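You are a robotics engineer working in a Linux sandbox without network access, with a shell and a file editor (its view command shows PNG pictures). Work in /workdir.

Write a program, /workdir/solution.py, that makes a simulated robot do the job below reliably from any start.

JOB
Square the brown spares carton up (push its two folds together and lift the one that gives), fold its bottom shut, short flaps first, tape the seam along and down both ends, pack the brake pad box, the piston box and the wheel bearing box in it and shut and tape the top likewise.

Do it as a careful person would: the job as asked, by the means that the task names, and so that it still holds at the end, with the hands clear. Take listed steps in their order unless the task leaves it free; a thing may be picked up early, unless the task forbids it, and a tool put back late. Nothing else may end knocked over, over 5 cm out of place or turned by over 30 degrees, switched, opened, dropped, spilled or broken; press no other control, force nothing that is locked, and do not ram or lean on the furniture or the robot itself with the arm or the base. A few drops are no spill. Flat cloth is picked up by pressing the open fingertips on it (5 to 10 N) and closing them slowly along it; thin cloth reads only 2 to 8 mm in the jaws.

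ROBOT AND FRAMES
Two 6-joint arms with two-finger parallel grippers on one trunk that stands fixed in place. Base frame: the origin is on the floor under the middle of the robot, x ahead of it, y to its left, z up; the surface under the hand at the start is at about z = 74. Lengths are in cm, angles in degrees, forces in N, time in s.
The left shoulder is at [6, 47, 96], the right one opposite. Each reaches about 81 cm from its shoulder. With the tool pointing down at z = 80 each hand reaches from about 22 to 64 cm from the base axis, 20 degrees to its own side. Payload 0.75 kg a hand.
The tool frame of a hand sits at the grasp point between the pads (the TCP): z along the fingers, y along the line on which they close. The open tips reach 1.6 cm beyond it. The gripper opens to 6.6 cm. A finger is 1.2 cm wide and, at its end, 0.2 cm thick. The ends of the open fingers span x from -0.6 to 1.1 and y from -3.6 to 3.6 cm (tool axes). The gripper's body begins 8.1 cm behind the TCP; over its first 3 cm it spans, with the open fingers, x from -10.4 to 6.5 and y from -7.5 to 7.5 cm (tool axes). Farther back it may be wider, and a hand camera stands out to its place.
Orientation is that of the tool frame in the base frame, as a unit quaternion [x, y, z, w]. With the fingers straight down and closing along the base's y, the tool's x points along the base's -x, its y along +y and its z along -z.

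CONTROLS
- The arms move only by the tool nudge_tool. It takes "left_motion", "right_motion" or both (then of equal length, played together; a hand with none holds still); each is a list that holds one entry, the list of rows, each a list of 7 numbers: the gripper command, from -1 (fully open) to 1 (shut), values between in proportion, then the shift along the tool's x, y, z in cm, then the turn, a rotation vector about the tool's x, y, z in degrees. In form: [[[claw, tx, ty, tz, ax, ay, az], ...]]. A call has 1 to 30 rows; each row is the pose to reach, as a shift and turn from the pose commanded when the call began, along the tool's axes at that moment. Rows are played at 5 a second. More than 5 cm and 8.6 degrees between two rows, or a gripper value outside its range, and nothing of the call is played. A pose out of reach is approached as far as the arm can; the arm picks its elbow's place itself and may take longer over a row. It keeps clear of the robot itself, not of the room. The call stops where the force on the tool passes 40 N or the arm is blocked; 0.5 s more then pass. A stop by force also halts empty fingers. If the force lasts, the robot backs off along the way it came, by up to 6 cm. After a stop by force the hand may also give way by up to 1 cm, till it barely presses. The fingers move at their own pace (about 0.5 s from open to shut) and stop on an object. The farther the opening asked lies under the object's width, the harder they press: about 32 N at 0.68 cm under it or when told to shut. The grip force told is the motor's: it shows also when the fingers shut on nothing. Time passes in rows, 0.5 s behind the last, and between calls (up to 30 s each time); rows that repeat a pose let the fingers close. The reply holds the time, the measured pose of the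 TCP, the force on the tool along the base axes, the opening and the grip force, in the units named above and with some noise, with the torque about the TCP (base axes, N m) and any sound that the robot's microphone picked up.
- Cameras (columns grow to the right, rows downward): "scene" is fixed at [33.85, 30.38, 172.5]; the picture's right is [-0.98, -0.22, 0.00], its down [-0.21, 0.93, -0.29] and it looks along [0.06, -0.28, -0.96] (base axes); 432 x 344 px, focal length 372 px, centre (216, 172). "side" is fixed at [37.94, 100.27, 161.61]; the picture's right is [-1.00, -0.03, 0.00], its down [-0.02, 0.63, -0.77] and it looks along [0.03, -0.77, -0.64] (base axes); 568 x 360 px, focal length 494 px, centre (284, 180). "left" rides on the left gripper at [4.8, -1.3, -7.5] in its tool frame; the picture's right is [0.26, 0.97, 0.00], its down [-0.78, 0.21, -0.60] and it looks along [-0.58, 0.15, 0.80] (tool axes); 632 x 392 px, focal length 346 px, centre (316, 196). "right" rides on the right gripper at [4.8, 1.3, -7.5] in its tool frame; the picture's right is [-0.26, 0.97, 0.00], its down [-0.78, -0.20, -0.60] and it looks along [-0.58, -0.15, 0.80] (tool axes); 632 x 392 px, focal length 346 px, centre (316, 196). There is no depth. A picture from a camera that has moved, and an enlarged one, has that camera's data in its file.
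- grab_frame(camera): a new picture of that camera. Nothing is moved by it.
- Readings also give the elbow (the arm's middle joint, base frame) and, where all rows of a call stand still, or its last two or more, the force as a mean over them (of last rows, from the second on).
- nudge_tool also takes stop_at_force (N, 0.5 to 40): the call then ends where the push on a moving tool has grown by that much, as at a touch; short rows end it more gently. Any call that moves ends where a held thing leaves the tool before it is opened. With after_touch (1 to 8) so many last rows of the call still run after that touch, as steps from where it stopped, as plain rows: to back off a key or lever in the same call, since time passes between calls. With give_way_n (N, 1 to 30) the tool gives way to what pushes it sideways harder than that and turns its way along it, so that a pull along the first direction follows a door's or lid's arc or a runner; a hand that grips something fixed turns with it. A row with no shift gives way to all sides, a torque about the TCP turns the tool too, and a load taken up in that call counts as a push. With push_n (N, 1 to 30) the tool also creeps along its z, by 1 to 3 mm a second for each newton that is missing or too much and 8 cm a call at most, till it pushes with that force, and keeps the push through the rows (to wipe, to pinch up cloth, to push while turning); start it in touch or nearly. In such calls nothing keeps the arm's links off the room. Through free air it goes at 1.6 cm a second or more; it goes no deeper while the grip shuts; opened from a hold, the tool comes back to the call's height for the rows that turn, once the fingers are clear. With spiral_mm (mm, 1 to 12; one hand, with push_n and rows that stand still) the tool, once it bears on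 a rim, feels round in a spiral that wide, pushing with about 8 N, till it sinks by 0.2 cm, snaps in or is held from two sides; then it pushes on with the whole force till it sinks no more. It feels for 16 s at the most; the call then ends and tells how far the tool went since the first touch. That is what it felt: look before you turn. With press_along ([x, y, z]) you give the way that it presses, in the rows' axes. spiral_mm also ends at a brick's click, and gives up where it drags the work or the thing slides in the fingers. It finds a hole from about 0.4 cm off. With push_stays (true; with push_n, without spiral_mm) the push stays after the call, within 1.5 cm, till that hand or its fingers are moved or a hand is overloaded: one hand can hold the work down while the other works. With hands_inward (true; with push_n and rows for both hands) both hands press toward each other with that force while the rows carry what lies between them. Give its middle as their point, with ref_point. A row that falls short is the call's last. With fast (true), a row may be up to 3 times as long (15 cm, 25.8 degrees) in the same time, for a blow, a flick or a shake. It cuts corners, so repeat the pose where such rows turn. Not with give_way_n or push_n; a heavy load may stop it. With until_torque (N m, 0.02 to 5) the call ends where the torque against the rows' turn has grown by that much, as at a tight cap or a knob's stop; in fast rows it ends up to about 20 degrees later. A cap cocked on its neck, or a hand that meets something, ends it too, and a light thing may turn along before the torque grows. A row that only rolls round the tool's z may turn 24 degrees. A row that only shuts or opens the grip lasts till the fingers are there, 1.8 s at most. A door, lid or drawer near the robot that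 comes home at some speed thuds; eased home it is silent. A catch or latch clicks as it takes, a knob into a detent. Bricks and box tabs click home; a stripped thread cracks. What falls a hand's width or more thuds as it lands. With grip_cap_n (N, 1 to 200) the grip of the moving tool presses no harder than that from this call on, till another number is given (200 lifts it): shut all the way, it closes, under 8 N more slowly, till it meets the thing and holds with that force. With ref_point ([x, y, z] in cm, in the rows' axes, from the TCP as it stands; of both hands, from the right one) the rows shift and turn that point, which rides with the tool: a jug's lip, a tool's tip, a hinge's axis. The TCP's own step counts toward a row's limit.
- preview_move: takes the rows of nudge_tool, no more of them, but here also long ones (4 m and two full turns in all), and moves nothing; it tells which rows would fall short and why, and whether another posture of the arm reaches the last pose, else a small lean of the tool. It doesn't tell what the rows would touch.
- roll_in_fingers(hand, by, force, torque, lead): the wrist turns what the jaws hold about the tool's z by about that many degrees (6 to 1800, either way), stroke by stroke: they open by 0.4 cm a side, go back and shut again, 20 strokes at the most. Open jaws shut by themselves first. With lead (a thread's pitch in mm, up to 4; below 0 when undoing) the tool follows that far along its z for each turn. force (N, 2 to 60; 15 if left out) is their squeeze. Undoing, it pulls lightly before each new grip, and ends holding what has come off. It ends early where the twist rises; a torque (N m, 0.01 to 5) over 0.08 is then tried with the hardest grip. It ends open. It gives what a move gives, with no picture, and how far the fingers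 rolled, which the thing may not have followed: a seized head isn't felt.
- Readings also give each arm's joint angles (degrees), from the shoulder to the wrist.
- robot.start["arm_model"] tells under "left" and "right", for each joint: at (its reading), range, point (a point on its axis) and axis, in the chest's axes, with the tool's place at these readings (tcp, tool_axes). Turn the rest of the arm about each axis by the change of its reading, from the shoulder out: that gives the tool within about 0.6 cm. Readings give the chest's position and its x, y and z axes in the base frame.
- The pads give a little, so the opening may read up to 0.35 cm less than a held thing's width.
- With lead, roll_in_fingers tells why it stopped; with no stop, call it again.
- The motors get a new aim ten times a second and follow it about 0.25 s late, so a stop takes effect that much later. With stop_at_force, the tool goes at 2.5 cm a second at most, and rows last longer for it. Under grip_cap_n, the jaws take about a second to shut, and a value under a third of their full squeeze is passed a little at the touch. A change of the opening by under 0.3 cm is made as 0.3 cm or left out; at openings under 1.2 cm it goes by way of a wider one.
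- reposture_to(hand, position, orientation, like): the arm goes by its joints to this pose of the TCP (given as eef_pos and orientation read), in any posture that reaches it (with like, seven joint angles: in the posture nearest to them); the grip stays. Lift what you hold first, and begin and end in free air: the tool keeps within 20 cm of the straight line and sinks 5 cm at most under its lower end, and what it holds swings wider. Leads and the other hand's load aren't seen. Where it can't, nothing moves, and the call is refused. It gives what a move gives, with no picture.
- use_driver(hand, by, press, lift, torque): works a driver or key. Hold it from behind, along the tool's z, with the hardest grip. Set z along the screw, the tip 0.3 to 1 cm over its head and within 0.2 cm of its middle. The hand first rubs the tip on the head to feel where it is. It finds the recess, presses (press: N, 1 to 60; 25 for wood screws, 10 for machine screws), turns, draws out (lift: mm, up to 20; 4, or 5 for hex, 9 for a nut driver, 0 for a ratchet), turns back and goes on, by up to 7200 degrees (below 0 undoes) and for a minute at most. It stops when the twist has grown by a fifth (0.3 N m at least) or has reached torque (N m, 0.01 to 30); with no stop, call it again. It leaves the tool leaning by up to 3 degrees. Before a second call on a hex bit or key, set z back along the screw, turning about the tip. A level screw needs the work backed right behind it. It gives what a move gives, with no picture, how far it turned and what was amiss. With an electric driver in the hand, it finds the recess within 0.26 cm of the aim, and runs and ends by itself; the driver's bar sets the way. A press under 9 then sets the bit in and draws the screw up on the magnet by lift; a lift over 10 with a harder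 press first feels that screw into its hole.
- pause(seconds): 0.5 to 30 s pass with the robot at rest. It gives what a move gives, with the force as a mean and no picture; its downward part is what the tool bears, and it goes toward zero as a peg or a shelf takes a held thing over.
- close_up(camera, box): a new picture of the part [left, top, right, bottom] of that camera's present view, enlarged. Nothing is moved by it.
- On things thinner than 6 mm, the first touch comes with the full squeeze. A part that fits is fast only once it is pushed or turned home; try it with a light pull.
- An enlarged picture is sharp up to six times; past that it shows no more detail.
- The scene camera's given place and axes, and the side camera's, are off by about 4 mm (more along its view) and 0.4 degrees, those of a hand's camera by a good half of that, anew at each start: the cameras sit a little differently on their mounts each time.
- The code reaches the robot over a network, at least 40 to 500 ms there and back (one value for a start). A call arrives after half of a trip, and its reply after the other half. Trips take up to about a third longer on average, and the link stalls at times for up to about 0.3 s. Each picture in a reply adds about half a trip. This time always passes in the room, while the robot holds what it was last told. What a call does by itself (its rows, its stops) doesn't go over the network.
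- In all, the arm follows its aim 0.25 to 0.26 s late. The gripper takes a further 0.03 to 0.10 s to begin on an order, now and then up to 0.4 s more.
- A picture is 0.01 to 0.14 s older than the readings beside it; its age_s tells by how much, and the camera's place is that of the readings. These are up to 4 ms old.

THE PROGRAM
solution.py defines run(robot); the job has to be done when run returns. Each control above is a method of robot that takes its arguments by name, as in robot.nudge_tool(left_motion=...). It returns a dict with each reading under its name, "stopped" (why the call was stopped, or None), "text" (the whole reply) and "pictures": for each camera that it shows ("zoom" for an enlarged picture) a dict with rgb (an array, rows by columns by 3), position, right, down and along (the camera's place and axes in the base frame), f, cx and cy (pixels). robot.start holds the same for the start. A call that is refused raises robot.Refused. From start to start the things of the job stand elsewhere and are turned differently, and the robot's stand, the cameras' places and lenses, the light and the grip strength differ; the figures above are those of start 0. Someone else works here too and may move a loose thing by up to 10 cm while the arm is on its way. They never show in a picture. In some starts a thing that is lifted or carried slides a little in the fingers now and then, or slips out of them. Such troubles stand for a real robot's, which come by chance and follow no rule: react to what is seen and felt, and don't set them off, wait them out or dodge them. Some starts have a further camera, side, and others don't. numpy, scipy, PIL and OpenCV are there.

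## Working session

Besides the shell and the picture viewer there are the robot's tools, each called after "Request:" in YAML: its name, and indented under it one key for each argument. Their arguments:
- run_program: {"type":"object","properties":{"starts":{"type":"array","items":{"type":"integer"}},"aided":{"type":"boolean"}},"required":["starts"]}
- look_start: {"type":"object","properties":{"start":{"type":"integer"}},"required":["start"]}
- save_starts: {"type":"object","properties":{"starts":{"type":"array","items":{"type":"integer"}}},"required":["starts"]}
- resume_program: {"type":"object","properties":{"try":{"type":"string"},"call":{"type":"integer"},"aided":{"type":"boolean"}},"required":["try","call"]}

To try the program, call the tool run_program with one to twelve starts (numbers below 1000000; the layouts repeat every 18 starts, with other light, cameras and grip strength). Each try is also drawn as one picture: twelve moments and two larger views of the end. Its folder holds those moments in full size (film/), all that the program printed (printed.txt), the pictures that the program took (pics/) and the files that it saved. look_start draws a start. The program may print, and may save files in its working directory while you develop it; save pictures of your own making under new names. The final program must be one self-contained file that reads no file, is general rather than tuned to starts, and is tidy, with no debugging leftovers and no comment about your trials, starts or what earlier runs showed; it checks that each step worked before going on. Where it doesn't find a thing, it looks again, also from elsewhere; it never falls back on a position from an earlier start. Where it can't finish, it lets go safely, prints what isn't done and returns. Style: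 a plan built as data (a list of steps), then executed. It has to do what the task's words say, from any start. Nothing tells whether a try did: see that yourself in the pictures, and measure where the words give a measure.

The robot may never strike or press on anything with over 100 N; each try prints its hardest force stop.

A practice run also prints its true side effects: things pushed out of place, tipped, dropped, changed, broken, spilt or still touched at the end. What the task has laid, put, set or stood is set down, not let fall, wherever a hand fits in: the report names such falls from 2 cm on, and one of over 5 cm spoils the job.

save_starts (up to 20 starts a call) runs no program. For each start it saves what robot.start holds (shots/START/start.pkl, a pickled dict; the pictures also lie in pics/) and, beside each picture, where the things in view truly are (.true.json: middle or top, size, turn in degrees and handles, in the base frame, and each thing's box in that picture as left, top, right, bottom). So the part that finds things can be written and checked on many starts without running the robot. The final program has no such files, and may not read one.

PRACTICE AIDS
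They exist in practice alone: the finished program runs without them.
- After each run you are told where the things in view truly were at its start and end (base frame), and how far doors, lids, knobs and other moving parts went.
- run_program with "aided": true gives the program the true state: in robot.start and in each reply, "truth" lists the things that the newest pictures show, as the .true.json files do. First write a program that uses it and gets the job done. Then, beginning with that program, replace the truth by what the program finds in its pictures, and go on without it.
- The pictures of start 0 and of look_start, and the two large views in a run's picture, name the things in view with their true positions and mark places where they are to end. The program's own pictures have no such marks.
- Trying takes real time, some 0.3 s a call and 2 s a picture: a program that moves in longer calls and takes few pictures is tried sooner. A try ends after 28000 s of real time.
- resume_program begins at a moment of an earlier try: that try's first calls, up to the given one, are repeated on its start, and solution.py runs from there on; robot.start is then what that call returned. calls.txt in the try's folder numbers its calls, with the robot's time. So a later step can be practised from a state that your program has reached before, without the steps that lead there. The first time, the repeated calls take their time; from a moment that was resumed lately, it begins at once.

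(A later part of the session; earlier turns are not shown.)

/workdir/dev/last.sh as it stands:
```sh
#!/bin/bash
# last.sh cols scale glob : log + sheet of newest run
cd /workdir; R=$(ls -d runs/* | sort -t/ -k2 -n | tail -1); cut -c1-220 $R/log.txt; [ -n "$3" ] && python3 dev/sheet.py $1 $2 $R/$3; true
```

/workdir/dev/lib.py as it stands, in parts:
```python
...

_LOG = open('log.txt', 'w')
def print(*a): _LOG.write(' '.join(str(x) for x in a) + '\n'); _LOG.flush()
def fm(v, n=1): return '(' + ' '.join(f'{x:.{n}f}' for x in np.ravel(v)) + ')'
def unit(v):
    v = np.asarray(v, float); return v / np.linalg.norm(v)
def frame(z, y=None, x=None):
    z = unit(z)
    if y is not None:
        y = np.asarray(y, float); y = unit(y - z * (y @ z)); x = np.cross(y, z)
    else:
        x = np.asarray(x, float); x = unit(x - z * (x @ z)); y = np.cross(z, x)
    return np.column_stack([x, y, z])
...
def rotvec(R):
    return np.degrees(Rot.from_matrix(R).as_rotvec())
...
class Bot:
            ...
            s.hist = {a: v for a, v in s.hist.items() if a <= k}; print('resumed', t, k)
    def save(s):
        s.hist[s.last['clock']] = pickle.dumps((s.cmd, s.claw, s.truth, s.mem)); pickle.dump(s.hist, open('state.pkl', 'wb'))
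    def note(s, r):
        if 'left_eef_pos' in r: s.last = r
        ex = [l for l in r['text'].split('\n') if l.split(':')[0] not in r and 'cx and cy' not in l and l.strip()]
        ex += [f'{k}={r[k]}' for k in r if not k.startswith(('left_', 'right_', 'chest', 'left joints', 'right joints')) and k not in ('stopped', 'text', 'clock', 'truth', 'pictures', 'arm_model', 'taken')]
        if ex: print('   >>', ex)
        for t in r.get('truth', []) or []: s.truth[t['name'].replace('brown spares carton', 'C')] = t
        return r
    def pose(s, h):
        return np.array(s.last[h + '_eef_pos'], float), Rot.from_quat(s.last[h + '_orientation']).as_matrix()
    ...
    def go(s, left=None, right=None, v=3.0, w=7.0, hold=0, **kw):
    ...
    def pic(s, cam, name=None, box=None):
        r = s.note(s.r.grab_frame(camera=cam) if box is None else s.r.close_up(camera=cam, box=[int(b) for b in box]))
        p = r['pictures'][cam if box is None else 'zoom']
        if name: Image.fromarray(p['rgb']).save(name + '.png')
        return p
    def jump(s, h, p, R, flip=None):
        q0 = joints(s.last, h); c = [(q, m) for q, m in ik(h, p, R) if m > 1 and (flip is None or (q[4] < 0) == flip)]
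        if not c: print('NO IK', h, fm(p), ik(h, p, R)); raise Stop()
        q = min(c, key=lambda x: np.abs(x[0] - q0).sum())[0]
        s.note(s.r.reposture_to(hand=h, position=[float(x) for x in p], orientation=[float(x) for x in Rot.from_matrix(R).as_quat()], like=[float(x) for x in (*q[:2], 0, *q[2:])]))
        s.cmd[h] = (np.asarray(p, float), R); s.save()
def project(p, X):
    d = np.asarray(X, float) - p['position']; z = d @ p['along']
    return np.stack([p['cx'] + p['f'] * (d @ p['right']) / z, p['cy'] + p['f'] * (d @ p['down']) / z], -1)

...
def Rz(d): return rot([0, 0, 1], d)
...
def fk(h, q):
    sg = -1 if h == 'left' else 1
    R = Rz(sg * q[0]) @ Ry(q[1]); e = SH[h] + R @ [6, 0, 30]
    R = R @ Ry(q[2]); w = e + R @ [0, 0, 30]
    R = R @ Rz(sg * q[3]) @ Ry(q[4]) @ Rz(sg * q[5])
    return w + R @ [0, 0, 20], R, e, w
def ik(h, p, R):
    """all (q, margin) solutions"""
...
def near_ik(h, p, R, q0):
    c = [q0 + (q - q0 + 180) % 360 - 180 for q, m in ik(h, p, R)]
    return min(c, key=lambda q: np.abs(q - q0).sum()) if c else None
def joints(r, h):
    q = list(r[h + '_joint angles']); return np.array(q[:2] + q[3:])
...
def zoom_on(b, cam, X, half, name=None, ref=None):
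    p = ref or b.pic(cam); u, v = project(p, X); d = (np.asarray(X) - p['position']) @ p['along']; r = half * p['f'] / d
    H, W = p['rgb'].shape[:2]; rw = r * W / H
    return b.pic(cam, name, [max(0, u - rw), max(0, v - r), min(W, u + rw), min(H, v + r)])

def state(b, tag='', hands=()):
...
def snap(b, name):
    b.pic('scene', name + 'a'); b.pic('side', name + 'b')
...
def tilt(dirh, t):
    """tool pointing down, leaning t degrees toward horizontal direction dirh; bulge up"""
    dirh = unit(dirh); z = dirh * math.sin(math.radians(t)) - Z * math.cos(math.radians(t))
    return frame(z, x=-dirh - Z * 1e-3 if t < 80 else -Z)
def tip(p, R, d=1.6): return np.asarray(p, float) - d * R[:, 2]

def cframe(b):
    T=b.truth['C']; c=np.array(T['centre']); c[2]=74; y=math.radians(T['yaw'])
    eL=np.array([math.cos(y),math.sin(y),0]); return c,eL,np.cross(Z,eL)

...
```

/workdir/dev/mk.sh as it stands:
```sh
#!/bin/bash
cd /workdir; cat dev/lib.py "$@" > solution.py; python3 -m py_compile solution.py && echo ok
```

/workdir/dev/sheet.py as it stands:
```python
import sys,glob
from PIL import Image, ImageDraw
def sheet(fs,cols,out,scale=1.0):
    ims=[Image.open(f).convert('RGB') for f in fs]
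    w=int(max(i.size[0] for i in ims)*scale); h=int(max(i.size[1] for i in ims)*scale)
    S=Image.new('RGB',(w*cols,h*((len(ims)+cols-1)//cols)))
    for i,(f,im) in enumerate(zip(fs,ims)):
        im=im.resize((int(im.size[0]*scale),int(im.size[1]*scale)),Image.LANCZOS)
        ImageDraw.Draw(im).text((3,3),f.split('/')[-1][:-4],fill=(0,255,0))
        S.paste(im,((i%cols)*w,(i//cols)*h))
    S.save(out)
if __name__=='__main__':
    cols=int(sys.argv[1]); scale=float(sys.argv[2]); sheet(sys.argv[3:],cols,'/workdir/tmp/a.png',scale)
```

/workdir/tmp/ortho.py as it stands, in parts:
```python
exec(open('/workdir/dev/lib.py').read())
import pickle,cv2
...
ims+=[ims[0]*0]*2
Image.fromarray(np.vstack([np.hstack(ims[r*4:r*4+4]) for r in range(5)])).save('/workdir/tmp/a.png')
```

```bash
cd /workdir; dev/last.sh 4 0.7 's[1234]*.png'
```

```text
resumed 21.4 21.4
[28.6]  C(42.8 0.1 74.2) y-93 t0 W(2 2) bot(0 nan 0 0) top(0 0 0 0) |l(43.2 11.6 75.5) e(-0.2 -0.2 -0.2) F(-2 1 2) |r(41.1 -28.2 75.4) e(-0.2 0.2 0.4) F(-3 0 3)
[31.2]  C(42.9 -0.2 74.2) y-94 t0 W(2 2) bot(0 nan 0 0) top(0 0 0 0) |l(43.5 11.1 75.7) e(0.1 0.3 -0.1) F(-4 4 3) |r(41.3 -26.4 75.4) e(-0.1 -0.5 0.3) F(-3 -3 3)
[34.2]  C(43.3 0.2 74.2) y-94 t0 W(2 2) bot(0 nan 0 0) top(0 0 0 0) |l(43.9 11.4 75.7) e(0.6 0.6 -0.1) F(-3 7 6) |r(42.0 -25.9 75.3) e(0.5 -1.5 0.3) F(-4 -9 3)
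[36.7] 6 C(43.3 0.2 74.3) y-94 t0 W(2 2) bot(0 nan 0 0) top(0 0 0 0) |l(43.9 11.4 75.7) e(0.6 0.6 -0.1) F(-2 7 7) |r(41.9 -26.0 75.5) e(0.4 -1.6 -0.8) F(1 -7 -4)
[38.4] 12 C(43.5 0.3 74.7) y-94 t3 W(2 2) bot(0 nan 0 0) top(0 0 0 0) |l(44.0 11.5 75.7) e(0.7 0.7 -0.1) F(-2 7 7) |r(42.2 -25.9 77.0) e(0.7 -1.7 -0.7) F(3 -7 -4)
[40.2] 20 C(43.6 0.4 75.2) y-94 t6 W(2 2) bot(0 nan 0 0) top(0 0 0 0) |l(44.1 11.6 75.7) e(0.8 0.8 -0.1) F(-3 8 7) |r(42.4 -25.7 78.7) e(0.8 -2.0 -0.7) F(2 -8 -4)
[42.3] 30 C(43.6 0.5 75.9) y-94 t9 W(2 2) bot(0 nan 0 0) top(0 0 0 0) |l(44.1 11.6 75.7) e(0.8 0.8 -0.1) F(-3 9 8) |r(42.4 -25.4 81.0) e(0.8 -2.3 -0.8) F(1 -9 -3)
[44.9] 45 C(44.1 1.1 76.7) y-93 t14 W(2 2) bot(0 nan 0 0) top(0 0 0 0) |l(44.5 12.0 75.7) e(1.2 1.2 -0.1) F(-3 11 8) |r(43.3 -24.4 83.8) e(1.6 -3.4 -0.8) F(0 -15 0)
[48.7] 60 C(44.9 1.9 77.3) y-92 t17 W(2 2) bot(0 nan 0 0) top(0 0 0 0) |l(45.1 12.8 75.7) e(1.8 2.0 -0.1) F(-3 14 10) |r(44.6 -23.0 86.1) e(2.8 -4.8 -0.6) F(-1 -20 3)
   >> ['stops so far=1', 'stopped in row 5 (right hand)=the arm was blocked (hand on something outside); the commanded pose is now the measured one']
[50.4] 75 C(45.4 1.8 74.2) y-91 t0 W(2 2) bot(0 nan 0 0) top(0 0 0 0) |l(45.5 13.3 75.7) e(2.2 2.5 -0.0) F(0 0 0) |r(45.5 -22.2 87.0) e(0.0 0.0 0.0) F(0 1 0)
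   >> ['stops so far=1']
[55.1] 90 C(45.4 1.8 74.2) y-91 t0 W(2 2) bot(0 nan 0 0) top(0 0 0 0) |l(45.5 13.3 75.7) e(2.2 2.5 -0.0) F(1 0 0) |r(42.0 -11.8 88.4) e(-0.2 -0.4 -0.1) F(-4 -3 1)
   >> ['stops so far=1']
[57.2] 100 C(45.4 1.8 74.2) y-91 t0 W(2 2) bot(0 nan 0 0) top(0 0 0 0) |l(45.5 13.3 75.7) e(2.2 2.5 -0.0) F(0 0 0) |r(42.1 -9.5 88.2) e(-0.3 -0.4 -0.1) F(-3 -3 1)
   >> ['stops so far=1']
[61.8]  C(45.4 1.8 74.2) y-91 t0 W(2 2) bot(0 nan 0 0) top(0 0 0 0)
   >> ['stops so far=1']
[67.7]  C(45.4 1.8 74.2) y-91 t0 W(2 2) bot(0 nan 0 0) top(0 0 0 0)
```

```bash
cd /workdir; cat > dev/e07.py <<'EOF'
def main(b):
    P=b.r.start['pictures']['side']; p=np.array([48,22,92.])
    v=unit(p-P['position']); z=unit(np.cross(v,[1,0,0])); z=-z if z[2]>0 else z
    def shot(name):
        q,R=b.pose('left'); Zm=zoom_on(b,'side',q-9*R[:,2],14,name,P)
        pickle.dump((Zm,q,R),open(name+'.pkl','wb'))
        Zm=zoom_on(b,'side',q-3*R[:,2],6,name+'z',P)
        pickle.dump((Zm,q,R),open(name+'z.pkl','wb'))
    z=unit(np.cross(v,[0,1,0])); z=z if z[0]>0 else -z
    z=unit([0.8,0,-0.6]); z=unit(z-v*(z@v))
    R=frame(z,x=v); b.jump('left',p,R); shot('a1')
    b.go(left=[(p,R,1)],hold=4); shot('a2')
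    R=frame(z,y=-v); b.jump('left',p,R); shot('a3')
EOF
dev/mk.sh dev/e07.py
```

```text
ok
```

Request:
run_program:
  starts: [0]
  aided: true

```text
start 0: the program ran to its end; ended at 13 s after 9 calls; force stops 0; side effects: none; picture: runs/013_start0/film.png
truly, at the start (base frame, cm): brown spares carton middle [44.7, -6.8, 74.2], turned -95.0 degrees; brake pad box middle [35.7, 30.8, 75.5], turned -66.0 degrees; brown spares carton inside top [40.2, -6.5, 81.8], turned -95.0 degrees; piston box middle [56.8, 17.9, 76.6], turned -100.0 degrees; wheel bearing box middle [49.8, 30.1, 75.4], turned -20.0 degrees; brown spares carton left bottom flap middle [36.5, -3.1, 74.8], turned to 0.0 degrees (shut 90.0, open 0.0); brown spares carton front bottom flap middle [35.8, -6.1, 74.2], turned to 0.0 degrees (shut 90.0, open 0.0); brown spares carton left wall middle [44.9, -3.8, 74.8], turned to 2.0 degrees (shut 90.0, open 0.0); brown spares carton back bottom flap middle [34.5, -21.0, 75.1], turned to 0.0 degrees (shut 90.0, open 0.0); brown spares carton back wall middle [43.3, -21.8, 75.1], turned to 178.0 degrees (shut 90.0, open 0.0); brown spares carton left top flap middle [53.4, -4.6, 74.8], turned to 0.0 degrees (shut 90.0, open 0.0); brown spares carton front top flap middle [53.5, -7.6, 74.2], turned to 0.0 degrees (shut 90.0, open 0.0); brown spares carton back top flap middle [52.2, -22.6, 75.1], turned to 0.0 degrees (shut 90.0, open 0.0); leaflet middle [71.5, -12.5, 87.3], turned -109.0 degrees
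truly, at the end (base frame, cm): brown spares carton middle [44.7, -6.8, 74.2], turned -95.0 degrees; brake pad box middle [35.7, 30.8, 75.5], turned -66.0 degrees; brown spares carton inside top [40.2, -6.5, 81.8], turned -95.0 degrees; piston box middle [56.8, 17.9, 76.6], turned -100.0 degrees; wheel bearing box middle [49.8, 30.1, 75.4], turned -20.0 degrees; brown spares carton left bottom flap middle [36.5, -3.1, 74.8], turned to 0.0 degrees (shut 90.0, open 0.0); brown spares carton front bottom flap middle [35.8, -6.1, 74.2], turned to 0.0 degrees (shut 90.0, open 0.0); brown spares carton left wall middle [44.9, -3.8, 74.8], turned to 2.0 degrees (shut 90.0, open 0.0); brown spares carton back bottom flap middle [34.5, -21.0, 75.1], turned to 0.0 degrees (shut 90.0, open 0.0); brown spares carton back wall middle [43.3, -21.8, 75.1], turned to 178.0 degrees (shut 90.0, open 0.0); brown spares carton left top flap middle [53.4, -4.6, 74.8], turned to 0.0 degrees (shut 90.0, open 0.0); brown spares carton front top flap middle [53.5, -7.6, 74.2], turned to 0.0 degrees (shut 90.0, open 0.0); brown spares carton back top flap middle [52.2, -22.6, 75.1], turned to 0.0 degrees (shut 90.0, open 0.0); leaflet middle [71.5, -12.5, 87.3], turned -109.0 degrees
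truly, parts that move: brown spares carton left bottom flap turns from 90 (shut) to 0 (open) degrees: 0 at the start, 0 to 0 on the way, 0 at the end; brown spares carton front bottom flap turns from 90 (shut) to 0 (open) degrees: 0 at the start, 0 to 0 on the way, 0 at the end; brown spares carton left wall turns from 90 (shut) to 0 (open) degrees: 2 at the start, 2 to 2 on the way, 2 at the end; brown spares carton back bottom flap turns from 90 (shut) to 0 (open) degrees: 0 at the start, 0 to 0 on the way, 0 at the end; brown spares carton back wall turns from 90 (shut) to 0 (open) degrees: 178 at the start, 178 to 178 on the way, 178 at the end; brown spares carton left top flap turns from 90 (shut) to 0 (open) degrees: 0 at the start, 0 to 0 on the way, 0 at the end; brown spares carton front top flap turns from 90 (shut) to 0 (open) degrees: 0 at the start, 0 to 0 on the way, 0 at the end; brown spares carton back top flap turns from 90 (shut) to 0 (open) degrees: 0 at the start, 0 to 0 on the way, 0 at the end
```

```bash
cd /workdir; dev/last.sh; cat > tmp/t.py <<'EOF'
exec(open('/workdir/dev/lib.py').read())
import cv2
R0=sorted(glob.glob('/workdir/runs/*'))[-1]
rows=[]
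for suf,ext,res in (('',(-22,3,12),22),('z',(-10,2.5,6),44)):
  ims=[]
  for n,ax in (('a1',1),('a2',1),('a3',0)):
    P,q,R=pickle.load(open(f'{R0}/{n}{suf}.pkl','rb'))
    zs=np.arange(ext[0],ext[1],1/res); us=np.arange(-ext[2],ext[2],1/res); ZZ,U=np.meshgrid(zs,us,indexing='ij')
    uv=project(P,q+ZZ[...,None]*R[:,2]+U[...,None]*R[:,ax]).astype(np.float32)
    im=cv2.remap(P['rgb'],uv[...,0]-.5,uv[...,1]-.5,cv2.INTER_LINEAR); im=(255*(im/255.)**0.6).astype(np.uint8)
    for k in range(-22,13):
        if k%2==0:
            y=int((k-ext[0])*res); x=int((k+ext[2])*res)
            im[max(y,0):max(y+1,0),::4]=(0,255,0); im[::4,max(x,0):max(x+1,0)]=(0,255,0)
            cv2.putText(im,str(k),(2,y),0,0.4,(255,0,0)); cv2.putText(im,str(k),(x,12),0,0.4,(255,0,0))
    ims.append(im)
  rows.append(np.hstack(ims))
Image.fromarray(np.vstack(rows)).save('/workdir/tmp/a.png')
EOF
cd tmp; python3 t.py
```

```text
   >> ['2.74 times; it has an f, cx and cy of its own=']
   >> ['6.38 times; it has an f, cx and cy of its own=']
   >> ['2.74 times; it has an f, cx and cy of its own=']
   >> ['6.38 times; it has an f, cx and cy of its own=']
   >> ['2.75 times; it has an f, cx and cy of its own=']
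   >> ['6.38 times; it has an f, cx and cy of its own=']
```

View /workdir/tmp/a.png

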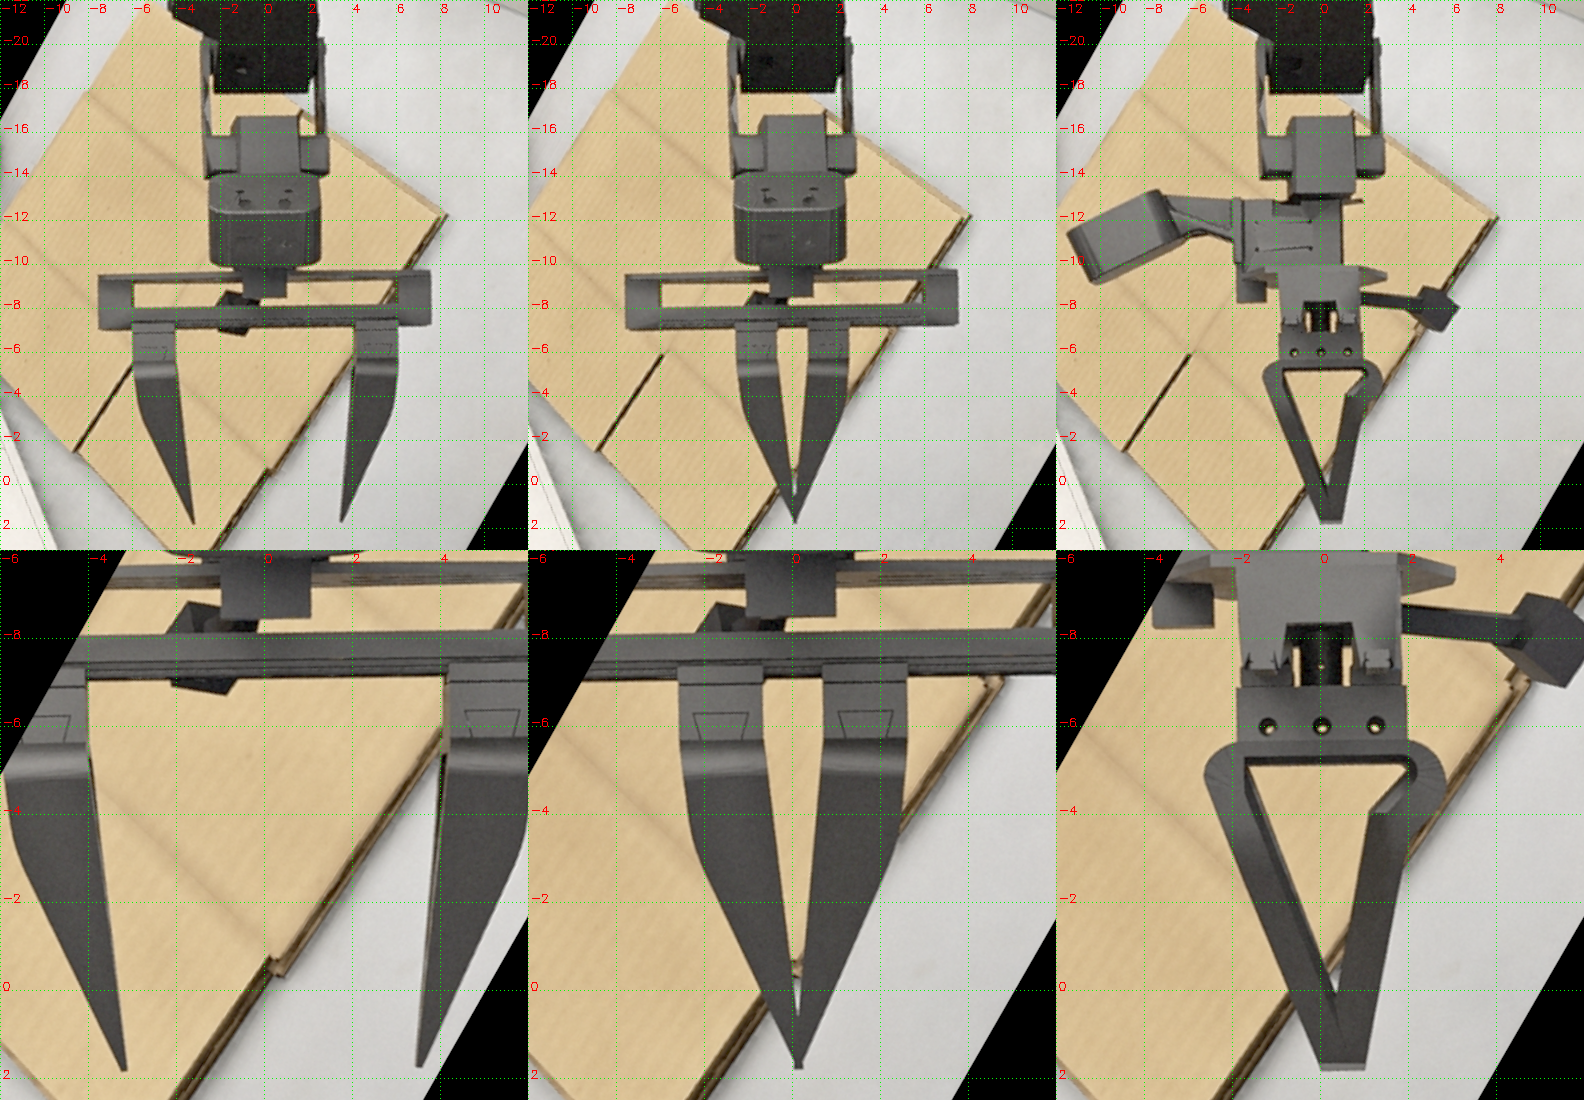

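```bash
cd /workdir
sed -i "s/if not k.startswith(('left_', 'right_', 'chest'/if 'cx and cy' not in k and not k.startswith(('stops so', 'left_', 'right_', 'chest'/" dev/lib.py
cat > dev/e08.py <<'EOF'
FROM='009_start0'
def main(b):
    c,eL,eH=cframe(b)
    A=c-10.5*eL; B=c+10.5*eL; C=B+15*eL
    RL=tilt(eL,27)@Rz(-90); RR=tilt(-eL,21)@Rz(90)
    pl=tip(A-1.5*eL-0.2*Z,RL); pr=tip(C+1.5*eL-0.2*Z,RR); print(ik('left',pl,RL))
    b.go(left=[(b.cmd['left'][0]+[0,2,8],None,1),(pl+6*Z,RL)],right=[(b.cmd['right'][0]+[0,-2,8],None,1),(pr+6*Z,RR)],hold=2)
    b.go(left=[(pl,RL)],right=[(pr,RR)],v=1,hold=2); state(b,'','lr')
    for d in (1.5,2.5,3.5,4.5):
        b.go(left=[(pl+d*eL,RL)],right=[(pr-d*eL,RR)],v=0.5,hold=3); state(b,d,'lr')
    snap(b,'s2')
    for h in (0.7,1.4,2.1,3):
        b.go(right=[(pr-d*eL+h*Z,RR)],v=0.3,hold=3); state(b,h,'lr')
    snap(b,'s3')
EOF
dev/mk.sh dev/e08.py
```

```text
ok
```

Request:
resume_program:
  try: "009_start0"
  call: 9
  aided: true

```text
start 0: the program ran to its end; ended at 49 s after 14 calls; force stops 0; side effects: spares carton is still touched; spares carton right is still touched; spares carton left is still touched; picture: runs/014_start0/film.png
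truly, at the start (base frame, cm): brown spares carton middle [44.7, -6.8, 74.2], turned -95.0 degrees; brake pad box middle [35.7, 30.8, 75.5], turned -66.0 degrees; brown spares carton inside top [40.2, -6.5, 81.8], turned -95.0 degrees; piston box middle [56.8, 17.9, 76.6], turned -100.0 degrees; wheel bearing box middle [49.8, 30.1, 75.4], turned -20.0 degrees; brown spares carton left bottom flap middle [36.5, -3.1, 74.8], turned to 0.0 degrees (shut 90.0, open 0.0); brown spares carton front bottom flap middle [35.8, -6.1, 74.2], turned to 0.0 degrees (shut 90.0, open 0.0); brown spares carton left wall middle [44.9, -3.8, 74.8], turned to 2.0 degrees (shut 90.0, open 0.0); brown spares carton back bottom flap middle [34.5, -21.0, 75.1], turned to 0.0 degrees (shut 90.0, open 0.0); brown spares carton back wall middle [43.3, -21.8, 75.1], turned to 178.0 degrees (shut 90.0, open 0.0); brown spares carton left top flap middle [53.4, -4.6, 74.8], turned to 0.0 degrees (shut 90.0, open 0.0); brown spares carton front top flap middle [53.5, -7.6, 74.2], turned to 0.0 degrees (shut 90.0, open 0.0); brown spares carton back top flap middle [52.2, -22.6, 75.1], turned to 0.0 degrees (shut 90.0, open 0.0); leaflet middle [71.5, -12.5, 87.3], turned -109.0 degrees
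truly, at the end (base frame, cm): brown spares carton middle [44.3, 0.1, 74.8], turned -94.0 degrees; brake pad box middle [35.7, 30.8, 75.5], turned -66.0 degrees; brown spares carton inside top [39.9, 0.8, 82.5], turned -94.0 degrees; piston box middle [56.8, 17.9, 76.6], turned -100.0 degrees; wheel bearing box middle [49.8, 30.1, 75.4], turned -20.0 degrees; brown spares carton left wall middle [44.5, 3.2, 75.3], turned to 2.0 degrees (shut 90.0, open 0.0); brown spares carton right wall middle [42.9, -17.8, 75.9], turned to 2.0 degrees (shut 90.0, open 0.0); brown spares carton back wall middle [43.1, -14.7, 76.4], turned to 178.0 degrees (shut 90.0, open 0.0); brown spares carton left top flap middle [53.0, 2.5, 75.2], turned to 0.0 degrees (shut 90.0, open 0.0); brown spares carton left bottom flap middle [36.0, 3.8, 75.3], turned to 0.0 degrees (shut 90.0, open 0.0); brown spares carton front top flap middle [53.1, -0.5, 74.7], turned to 0.0 degrees (shut 90.0, open 0.0); brown spares carton back top flap middle [52.0, -15.4, 76.4], turned to -0.0 degrees (shut 90.0, open 0.0); brown spares carton back bottom flap middle [34.3, -14.1, 76.4], turned to 0.0 degrees (shut 90.0, open 0.0); brown spares carton front bottom flap middle [35.4, 0.8, 74.8], turned to 0.0 degrees (shut 90.0, open 0.0); red tape gun middle [44.4, -43.5, 76.9], turned 0.0 degrees; leaflet middle [71.5, -12.5, 87.3], turned -109.0 degrees
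truly, parts that move: brown spares carton left bottom flap turns from 90 (shut) to 0 (open) degrees: 0 at the start, 0 to 0 on the way, 0 at the end; brown spares carton front bottom flap turns from 90 (shut) to 0 (open) degrees: 0 at the start, 0 to 0 on the way, 0 at the end; brown spares carton left wall turns from 90 (shut) to 0 (open) degrees: 2 at the start, 2 to 2 on the way, 2 at the end; brown spares carton back bottom flap turns from 90 (shut) to 0 (open) degrees: 0 at the start, 0 to 0 on the way, 0 at the end; brown spares carton back wall turns from 90 (shut) to 0 (open) degrees: 178 at the start, 178 to 178 on the way, 178 at the end; brown spares carton left top flap turns from 90 (shut) to 0 (open) degrees: 0 at the start, 0 to 0 on the way, 0 at the end; brown spares carton front top flap turns from 90 (shut) to 0 (open) degrees: 0 at the start, 0 to 0 on the way, 0 at the end; brown spares carton back top flap turns from 90 (shut) to 0 (open) degrees: 0 at the start, 0 to 0 on the way, -0 at the end
```

```bash
cd /workdir; dev/last.sh 4 0.7 's[1234]*.png'
```

```text
resumed 21.4 21.4
[(array([33.51, 41.71, 93.69, 40.28, 37.23, -0.53]), 28.293048553804745), (array([  33.51,   41.71,   93.69, -139.72,  -37.23,  179.47]), -4.4730452961843525)]
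[28.6]  C(42.8 0.1 74.2) y-93 t0 W(2 2) bot(0 nan 0 0) top(0 0 0 0) |l(43.4 12.8 75.2) e(-0.1 0.0 0.0) F(-3 3 5) |r(41.4 -27.2 75.9) e(0.0 0.3 0.6) F(1 0 2)
[31.1] 1.5 C(42.8 0.1 74.2) y-93 t0 W(2 2) bot(0 nan 0 0) top(0 0 0 0) |l(43.8 11.9 75.3) e(0.4 0.6 0.0) F(-5 6 7) |r(41.2 -26.0 75.6) e(-0.3 -0.0 0.3) F(-3 -1 2)
[33.1] 2.5 C(43.0 0.3 74.2) y-93 t0 W(2 2) bot(0 nan 0 0) top(0 0 0 0) |l(44.2 11.3 75.3) e(0.8 1.0 0.1) F(-4 7 7) |r(41.3 -25.6 75.5) e(-0.2 -0.7 0.2) F(-4 -6 3)
[35.4] 3.5 C(43.6 0.2 74.2) y-93 t0 W(2 2) bot(0 nan 0 0) top(0 0 0 0) |l(44.8 11.1 75.3) e(1.5 1.8 0.0) F(-7 15 13) |r(41.9 -25.8 75.4) e(0.4 -1.8 0.1) F(-7 -14 6)
[37.5] 4.5 C(44.3 0.2 74.2) y-94 t0 W(2 2) bot(0 nan 0 0) top(0 0 0 0) |l(45.5 11.1 75.3) e(2.3 2.7 0.1) F(-6 18 13) |r(42.5 -25.7 75.4) e(0.9 -2.8 0.1) F(-8 -19 8)
[40.8] 0.7 C(44.3 0.2 74.2) y-94 t0 W(2 2) bot(0 nan 0 0) top(0 0 0 0) |l(45.6 11.0 75.3) e(2.3 2.7 0.1) F(-4 15 11) |r(42.5 -25.8 75.4) e(0.9 -2.8 -0.6) F(-1 -13 0)
[42.9] 1.4 C(44.2 0.1 74.3) y-94 t0 W(2 2) bot(0 nan 0 0) top(0 0 0 0) |l(45.6 11.0 75.3) e(2.4 2.7 0.1) F(-4 16 11) |r(42.2 -25.8 75.5) e(0.6 -2.8 -1.2) F(0 -12 -5)
[45.0] 2.1 C(44.2 0.1 74.5) y-94 t1 W(2 2) bot(0 nan 0 0) top(0 0 0 0) |l(45.6 11.0 75.3) e(2.4 2.7 0.1) F(-4 15 11) |r(42.2 -25.7 76.3) e(0.6 -2.8 -1.1) F(0 -12 -4)
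[47.3] 3 C(44.3 0.1 74.8) y-94 t3 W(2 2) bot(0 nan 0 0) top(0 0 0 0) |l(45.6 11.0 75.3) e(2.4 2.7 0.1) F(-4 16 11) |r(42.2 -25.7 77.2) e(0.6 -2.8 -1.1) F(1 -12 -4)
```

```bash
cd /workdir; python3 - <<'EOF'
s=open('dev/lib.py').read()
s=s.replace("""    def save(s):
""","""    def save(s):
        pickle.dump(({k: v for k, v in s.last.items() if k not in ('pictures', 'text')}, dict(s.cmd)), _REC); _REC.flush()
""")
s=s.replace("_LOG = open('log.txt', 'w')","_LOG = open('log.txt', 'w'); _REC = open('rec.pkl', 'wb')")
open('dev/lib.py','w').write(s)
EOF
cat > dev/e08.py <<'EOF'
FROM='009_start0'
def main(b):
  b.go(left=[(b.cmd['left'][0]+[0,2,4],None,1)],right=[(b.cmd['right'][0]+[0,-2,4],None,1)],hold=2)
  for tl,tr in ((24,48),(24,15),(18,40)):
    c,eL,eH=cframe(b)
    A=c-10.5*eL; B=c+10.5*eL; C=B+15*eL
    RL=tilt(eL,tl); RR=tilt(-eL,tr)
    pl=tip(A-2*eL-0.2*Z,RL)-RL[:,0]; pr=tip(C+2*eL-0.4*Z,RR)-RR[:,0]
    b.go(left=[(pl+3*Z,RL)],right=[(pr+3*Z,RR)],hold=0)
    b.go(left=[(pl,RL)],right=[(pr,RR)],v=1,hold=2); state(b,f'== {tl} {tr}','lr')
    dl=eL+[-0.4,0,0]; dr=-eL+[-0.15,0,0]
    for d in (2,3,4):
        b.go(left=[(pl+d*dl,RL)],right=[(pr+d*dr,RR)],v=0.5,hold=3); state(b,d,'lr')
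    b.pic('right',f's{tl}_{tr}r'); b.pic('left',f's{tl}_{tr}l')
    for h in (1.5,2.2,3):
        b.go(right=[(pr+d*dr+h*Z,RR)],v=0.3,hold=3); state(b,h,'lr')
    if b.truth['C left wall']['now']>3: break
    b.go(right=[(pr+d*dr,RR)],v=0.5)
    b.go(left=[(pl,RL),(pl+3*Z,RL)],right=[(pr,RR),(pr+3*Z,RR)],v=1)
EOF
dev/mk.sh dev/e08.py
```

```text
ok
```

Request:
resume_program:
  try: "009_start0"
  call: 9
  aided: true

```text
start 0: the program ran to its end; ended at 93 s after 37 calls; force stops 0; side effects: none; picture: runs/015_start0/film.png
truly, at the start (base frame, cm): brown spares carton middle [44.7, -6.8, 74.2], turned -95.0 degrees; brake pad box middle [35.7, 30.8, 75.5], turned -66.0 degrees; brown spares carton inside top [40.2, -6.5, 81.8], turned -95.0 degrees; piston box middle [56.8, 17.9, 76.6], turned -100.0 degrees; wheel bearing box middle [49.8, 30.1, 75.4], turned -20.0 degrees; brown spares carton left bottom flap middle [36.5, -3.1, 74.8], turned to 0.0 degrees (shut 90.0, open 0.0); brown spares carton front bottom flap middle [35.8, -6.1, 74.2], turned to 0.0 degrees (shut 90.0, open 0.0); brown spares carton left wall middle [44.9, -3.8, 74.8], turned to 2.0 degrees (shut 90.0, open 0.0); brown spares carton back bottom flap middle [34.5, -21.0, 75.1], turned to 0.0 degrees (shut 90.0, open 0.0); brown spares carton back wall middle [43.3, -21.8, 75.1], turned to 178.0 degrees (shut 90.0, open 0.0); brown spares carton left top flap middle [53.4, -4.6, 74.8], turned to 0.0 degrees (shut 90.0, open 0.0); brown spares carton front top flap middle [53.5, -7.6, 74.2], turned to 0.0 degrees (shut 90.0, open 0.0); brown spares carton back top flap middle [52.2, -22.6, 75.1], turned to 0.0 degrees (shut 90.0, open 0.0); leaflet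 middle [71.5, -12.5, 87.3], turned -109.0 degrees
truly, at the end (base frame, cm): brown spares carton middle [43.1, -7.0, 74.2], turned -90.0 degrees; brake pad box middle [35.7, 30.8, 75.5], turned -66.0 degrees; brown spares carton inside top [38.7, -7.0, 81.8], turned -90.0 degrees; piston box middle [56.8, 17.9, 76.6], turned -100.0 degrees; wheel bearing box middle [49.8, 30.1, 75.4], turned -20.0 degrees; brown spares carton right wall middle [43.3, -25.0, 74.4], turned to 2.0 degrees (shut 90.0, open 0.0); brown spares carton back wall middle [43.3, -22.0, 75.1], turned to 178.0 degrees (shut 90.0, open 0.0); brown spares carton right top flap middle [51.8, -24.9, 74.4], turned to 0.0 degrees (shut 90.0, open 0.0); brown spares carton back top flap middle [52.1, -21.9, 75.1], turned to -0.8 degrees (shut 90.0, open 0.0); brown spares carton back bottom flap middle [34.4, -22.1, 75.1], turned to 0.0 degrees (shut 90.0, open 0.0); red tape gun middle [44.9, -44.5, 76.9], turned 3.0 degrees; brown spares carton left wall middle [43.1, -4.0, 74.8], turned to 2.0 degrees (shut 90.0, open 0.0); brown spares carton left bottom flap middle [34.6, -4.0, 74.8], turned to 0.0 degrees (shut 90.0, open 0.0); brown spares carton left top flap middle [51.6, -3.9, 74.8], turned to 0.0 degrees (shut 90.0, open 0.0); brown spares carton front bottom flap middle [34.3, -7.1, 74.2], turned to 0.1 degrees (shut 90.0, open 0.0); brown spares carton front top flap middle [52.0, -6.9, 74.2], turned to 0.1 degrees (shut 90.0, open 0.0)
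truly, parts that move: brown spares carton left bottom flap turns from 90 (shut) to 0 (open) degrees: 0 at the start, 0 to 0 on the way, 0 at the end; brown spares carton front bottom flap turns from 90 (shut) to 0 (open) degrees: 0 at the start, 0 to 0.1 on the way, 0.1 at the end; brown spares carton left wall turns from 90 (shut) to 0 (open) degrees: 2 at the start, 2 to 2 on the way, 2 at the end; brown spares carton back bottom flap turns from 90 (shut) to 0 (open) degrees: 0 at the start, 0 to 0 on the way, 0 at the end; brown spares carton back wall turns from 90 (shut) to 0 (open) degrees: 178 at the start, 178 to 178 on the way, 178 at the end; brown spares carton left top flap turns from 90 (shut) to 0 (open) degrees: 0 at the start, 0 to 0 on the way, 0 at the end; brown spares carton front top flap turns from 90 (shut) to 0 (open) degrees: 0 at the start, 0 to 0.1 on the way, 0.1 at the end; brown spares carton back top flap turns from 90 (shut) to 0 (open) degrees: 0 at the start, -0.8 to 0 on the way, -0.8 at the end
```

```bash
cd /workdir; dev/last.sh 2 0.7 's[1234]*.png' | sed 's/bot.*top([^)]*)//'
```

```text
resumed 21.4 21.4
[27.3] == 24 48 C(42.8 0.1 74.2) y-93 t0 W(2 2)  |l(43.3 12.4 75.7) e(-0.2 0.1 -0.0) F(-5 4 6) |r(41.1 -27.6 75.8) e(-0.3 0.3 0.4) F(-3 -1 3)
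[29.8] 2 C(42.8 0.3 74.2) y-93 t0 W(2 2)  |l(43.4 11.5 75.7) e(0.9 1.2 -0.0) F(-3 7 7) |r(41.0 -25.8 75.8) e(-0.2 0.0 0.4) F(-2 -1 3)
[31.9] 3 C(42.9 0.2 74.2) y-93 t0 W(2 2)  |l(43.5 11.1 75.7) e(1.4 1.8 0.0) F(-5 13 10) |r(41.4 -25.9 75.8) e(0.3 -1.0 0.3) F(-5 -10 8)
[34.0] 4 C(43.4 0.1 74.2) y-92 t0 W(2 2)  |l(43.9 11.0 75.7) e(2.2 2.7 0.0) F(-7 17 13) |r(41.9 -25.9 75.8) e(1.0 -2.1 0.3) F(-6 -14 10)
[37.9] 1.5 C(43.4 0.0 74.2) y-92 t0 W(2 2)  |l(43.9 10.8 75.7) e(2.3 2.5 0.0) F(-3 13 10) |r(41.8 -25.6 76.4) e(0.9 -1.7 -0.5) F(2 -8 -3)
[40.0] 2.2 C(42.7 -2.3 74.2) y-89 t0 W(2 2)  |l(42.1 8.8 75.7) e(0.5 0.4 0.0) F(-3 5 7) |r(40.7 -23.7 77.2) e(-0.2 0.2 -0.4) F(3 1 -4)
[42.0] 3 C(42.7 -2.3 74.2) y-89 t0 W(2 2)  |l(42.1 8.7 75.7) e(0.5 0.4 0.0) F(-3 6 7) |r(40.8 -23.7 78.0) e(-0.2 0.2 -0.4) F(4 1 -4)
[50.5] == 24 15 C(42.7 -2.3 74.2) y-89 t0 W(2 2)  |l(42.4 9.8 75.7) e(-0.1 -0.1 0.0) F(-3 4 5) |r(42.9 -29.3 75.7) e(-0.3 -0.1 0.3) F(-2 -1 2)
[53.0] 2 C(42.9 -2.0 74.3) y-89 t0 W(2 2)  |l(42.7 8.9 75.7) e(0.9 1.0 0.0) F(-5 8 8) |r(42.8 -28.0 75.6) e(-0.1 -0.7 0.2) F(-3 -6 2)
[55.1] 3 C(43.2 -2.1 74.3) y-89 t0 W(2 2)  |l(43.0 8.8 75.7) e(1.6 1.8 0.0) F(-7 14 11) |r(43.0 -28.1 75.5) e(0.4 -1.8 0.1) F(-5 -12 3)
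[57.2] 4 C(43.4 -2.2 74.3) y-90 t0 W(2 2)  |l(43.3 8.7 75.7) e(2.4 2.7 0.0) F(-8 20 15) |r(43.3 -28.1 75.5) e(0.8 -2.9 0.1) F(-8 -16 8)
[61.0] 1.5 C(43.4 -2.2 74.3) y-90 t0 W(2 2)  |l(43.4 8.6 75.7) e(2.4 2.7 0.1) F(-5 17 13) |r(43.0 -28.2 75.8) e(0.5 -2.9 -1.1) F(0 -12 -4)
[63.1] 2.2 C(43.4 -2.3 74.5) y-90 t2 W(2 2)  |l(43.4 8.6 75.7) e(2.4 2.7 0.1) F(-5 17 13) |r(43.0 -28.2 76.5) e(0.4 -2.9 -1.1) F(0 -12 -4)
[65.3] 3 C(43.5 -2.3 74.8) y-90 t3 W(2 2)  |l(43.4 8.6 75.7) e(2.5 2.6 0.1) F(-4 17 12) |r(43.0 -28.2 77.3) e(0.5 -2.9 -1.1) F(0 -12 -4)
[73.4] == 18 40 C(43.2 -2.3 74.2) y-88 t0 W(2 2)  |l(42.7 9.9 75.7) e(-0.1 0.1 0.0) F(-4 5 8) |r(44.2 -29.1 77.2) e(0.0 1.0 1.7) F(-9 1 25)
[75.9] 2 C(43.2 -2.3 74.2) y-88 t0 W(2 2)  |l(43.0 8.7 75.7) e(1.0 1.0 0.1) F(-4 8 8) |r(44.8 -28.7 77.1) e(1.0 -0.7 1.6) F(-7 -6 25)
[78.0] 3 C(42.6 -3.5 74.2) y-88 t0 W(2 2)  |l(42.2 7.2 75.7) e(0.6 0.4 0.1) F(-3 5 6) |r(43.8 -26.5 76.7) e(0.2 0.6 1.2) F(-5 -3 20)
[80.1] 4 C(42.5 -3.9 74.2) y-88 t0 W(2 2)  |l(42.2 6.7 75.7) e(0.9 1.0 0.1) F(-6 10 9) |r(43.9 -26.2 76.6) e(0.5 -0.2 1.1) F(-4 -4 15)
[84.0] 1.5 C(42.5 -4.2 74.2) y-88 t0 W(2 2)  |l(42.2 6.5 75.7) e(0.9 0.7 0.1) F(-2 5 6) |r(43.5 -26.2 76.6) e(0.1 -0.1 -0.4) F(4 1 -3)
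[86.1] 2.2 C(42.4 -4.4 74.2) y-88 t0 W(2 2)  |l(42.0 6.3 75.7) e(0.7 0.5 0.1) F(-1 4 5) |r(43.4 -26.1 77.1) e(-0.1 -0.0 -0.6) F(4 1 -4)
[88.2] 3 C(42.3 -4.5 74.2) y-88 t0 W(2 2)  |l(42.0 6.2 75.7) e(0.7 0.5 0.1) F(-1 4 5) |r(43.4 -26.0 78.0) e(-0.1 0.0 -0.4) F(4 1 -4)
```

```bash
cd /workdir; cat >> dev/lib.py <<'EOF'
def jac(h, q):
    """6x6: TCP velocity (m) and spin per rad"""
    p, R = fk(h, q)[:2]; J = np.zeros((6, 6))
    for i in range(6):
        d = np.array(q, float); d[i] += 0.01; p2, R2 = fk(h, d)[:2]
        J[:3, i] = (p2 - p) / 100 / math.radians(0.01); J[3:, i] = rotvec(R2 @ R.T) / 0.01
    return J
def records(f):
    out = []; F = open(f, 'rb')
    while True:
        try: out.append(pickle.load(F))
        except EOFError: return out
EOF
cat > tmp/t.py <<'EOF'
exec(open('/workdir/dev/lib.py').read())
import sys
D=records('/workdir/runs/015_start0/rec.pkl')
for h in ('left','right'):
    X=[];Y=[]
    for r,cmd in D:
        q0=joints(r,h); p=np.array(r[h+'_eef_pos']); R=Rot.from_quat(r[h+'_orientation']).as_matrix()
        q=near_ik(h,p,R,q0); qc=near_ik(h,*cmd[h],q0)
        if h+'_mean force' not in r: continue
        tau=jac(h,q).T@np.r_[r[h+'_mean force'],r[h+'_moment']]
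        X.append(np.radians(q-qc)); Y.append(tau)
    X=np.array(X);Y=np.array(Y)
    for i in range(6):
        A=np.c_[X[:,i],np.ones(len(X))]; k=np.linalg.lstsq(A,Y[:,i],rcond=None)[0]
        sys.stdout.write(f'{h} {i} k={k[0]:.1f} off={k[1]:.2f} res={np.std(A@k-Y[:,i]):.2f} tau={fm(Y[[0,1,2,3,4,5,6,7,8],i])} dq={fm(np.degrees(X[[0,1,2,3,4,5,6,7,8],i]))}\n')
EOF
cd tmp; python3 t.py
```

```text
left 0 k=65.1 off=0.06 res=0.30 tau=(-0.6 0.1 -1.7 -2.8 -4.1 -4.0 -0.6 -0.7 0.0) dq=(0.4 -0.1 -1.6 -2.5 -3.8 -3.7 -0.7 -0.7 0.0)
left 1 k=125.1 off=-2.65 res=0.44 tau=(1.0 -1.4 -2.2 -2.9 -3.4 -3.0 -2.3 -2.5 -1.7) dq=(1.9 0.1 -0.0 -0.1 -0.2 -0.1 0.1 0.1 0.1)
left 2 k=200.3 off=2.14 res=0.43 tau=(-0.5 1.2 0.8 1.9 2.7 1.4 0.5 0.4 0.6) dq=(-0.7 -0.2 -0.1 0.1 0.1 -0.1 -0.4 -0.4 -0.3)
left 3 k=68.3 off=0.00 res=0.15 tau=(0.1 -0.1 -0.5 -0.8 -1.1 -1.0 -0.2 -0.2 -0.1) dq=(0.1 -0.4 -0.4 -0.6 -1.0 -0.9 -0.4 -0.4 0.1)
left 4 k=100.2 off=-0.23 res=0.34 tau=(-0.9 1.2 0.9 1.5 2.0 1.2 0.8 0.8 0.9) dq=(-0.3 1.0 0.7 0.7 0.9 0.7 0.4 0.4 0.8)
left 5 k=1.7 off=-0.00 res=0.03 tau=(0.0 -0.0 -0.0 0.1 0.0 0.0 -0.0 -0.0 0.0) dq=(0.4 0.9 0.3 0.3 0.4 0.4 0.4 0.4 0.5)
right 0 k=63.8 off=-0.27 res=0.33 tau=(-0.1 0.3 0.1 -2.2 -3.8 -3.3 -0.5 -0.5 0.2) dq=(0.1 0.3 -0.1 -1.7 -3.4 -2.6 0.3 0.3 -0.1)
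right 1 k=153.6 off=-0.50 res=1.36 tau=(0.3 -0.3 -0.5 -1.7 -2.0 0.8 1.1 1.0 -0.2) dq=(0.7 -0.5 -0.6 -0.6 -0.7 0.7 0.7 0.7 -0.6)
right 2 k=203.8 off=-0.47 res=0.45 tau=(-1.5 0.9 0.7 1.5 1.9 0.1 -0.6 -0.8 0.7) dq=(-0.3 0.5 0.5 0.7 0.6 -0.0 -0.0 -0.1 0.3)
right 3 k=92.0 off=-0.57 res=0.25 tau=(0.1 -0.3 -0.2 -0.7 -0.9 -0.2 0.2 0.2 -0.1) dq=(0.7 0.2 0.2 -0.0 -0.3 0.3 0.4 0.5 0.0)
right 4 k=141.4 off=-0.77 res=0.50 tau=(-1.1 0.6 0.6 0.5 0.1 -1.6 -0.9 -0.9 0.6) dq=(0.2 0.6 0.5 0.5 0.4 -0.2 0.0 -0.0 0.7)
right 5 k=8.6 off=0.01 res=0.08 tau=(0.0 -0.1 -0.0 -0.1 -0.1 0.0 0.0 -0.0 -0.1) dq=(0.1 0.4 0.2 -0.1 0.0 -0.1 0.1 0.2 0.5)
```

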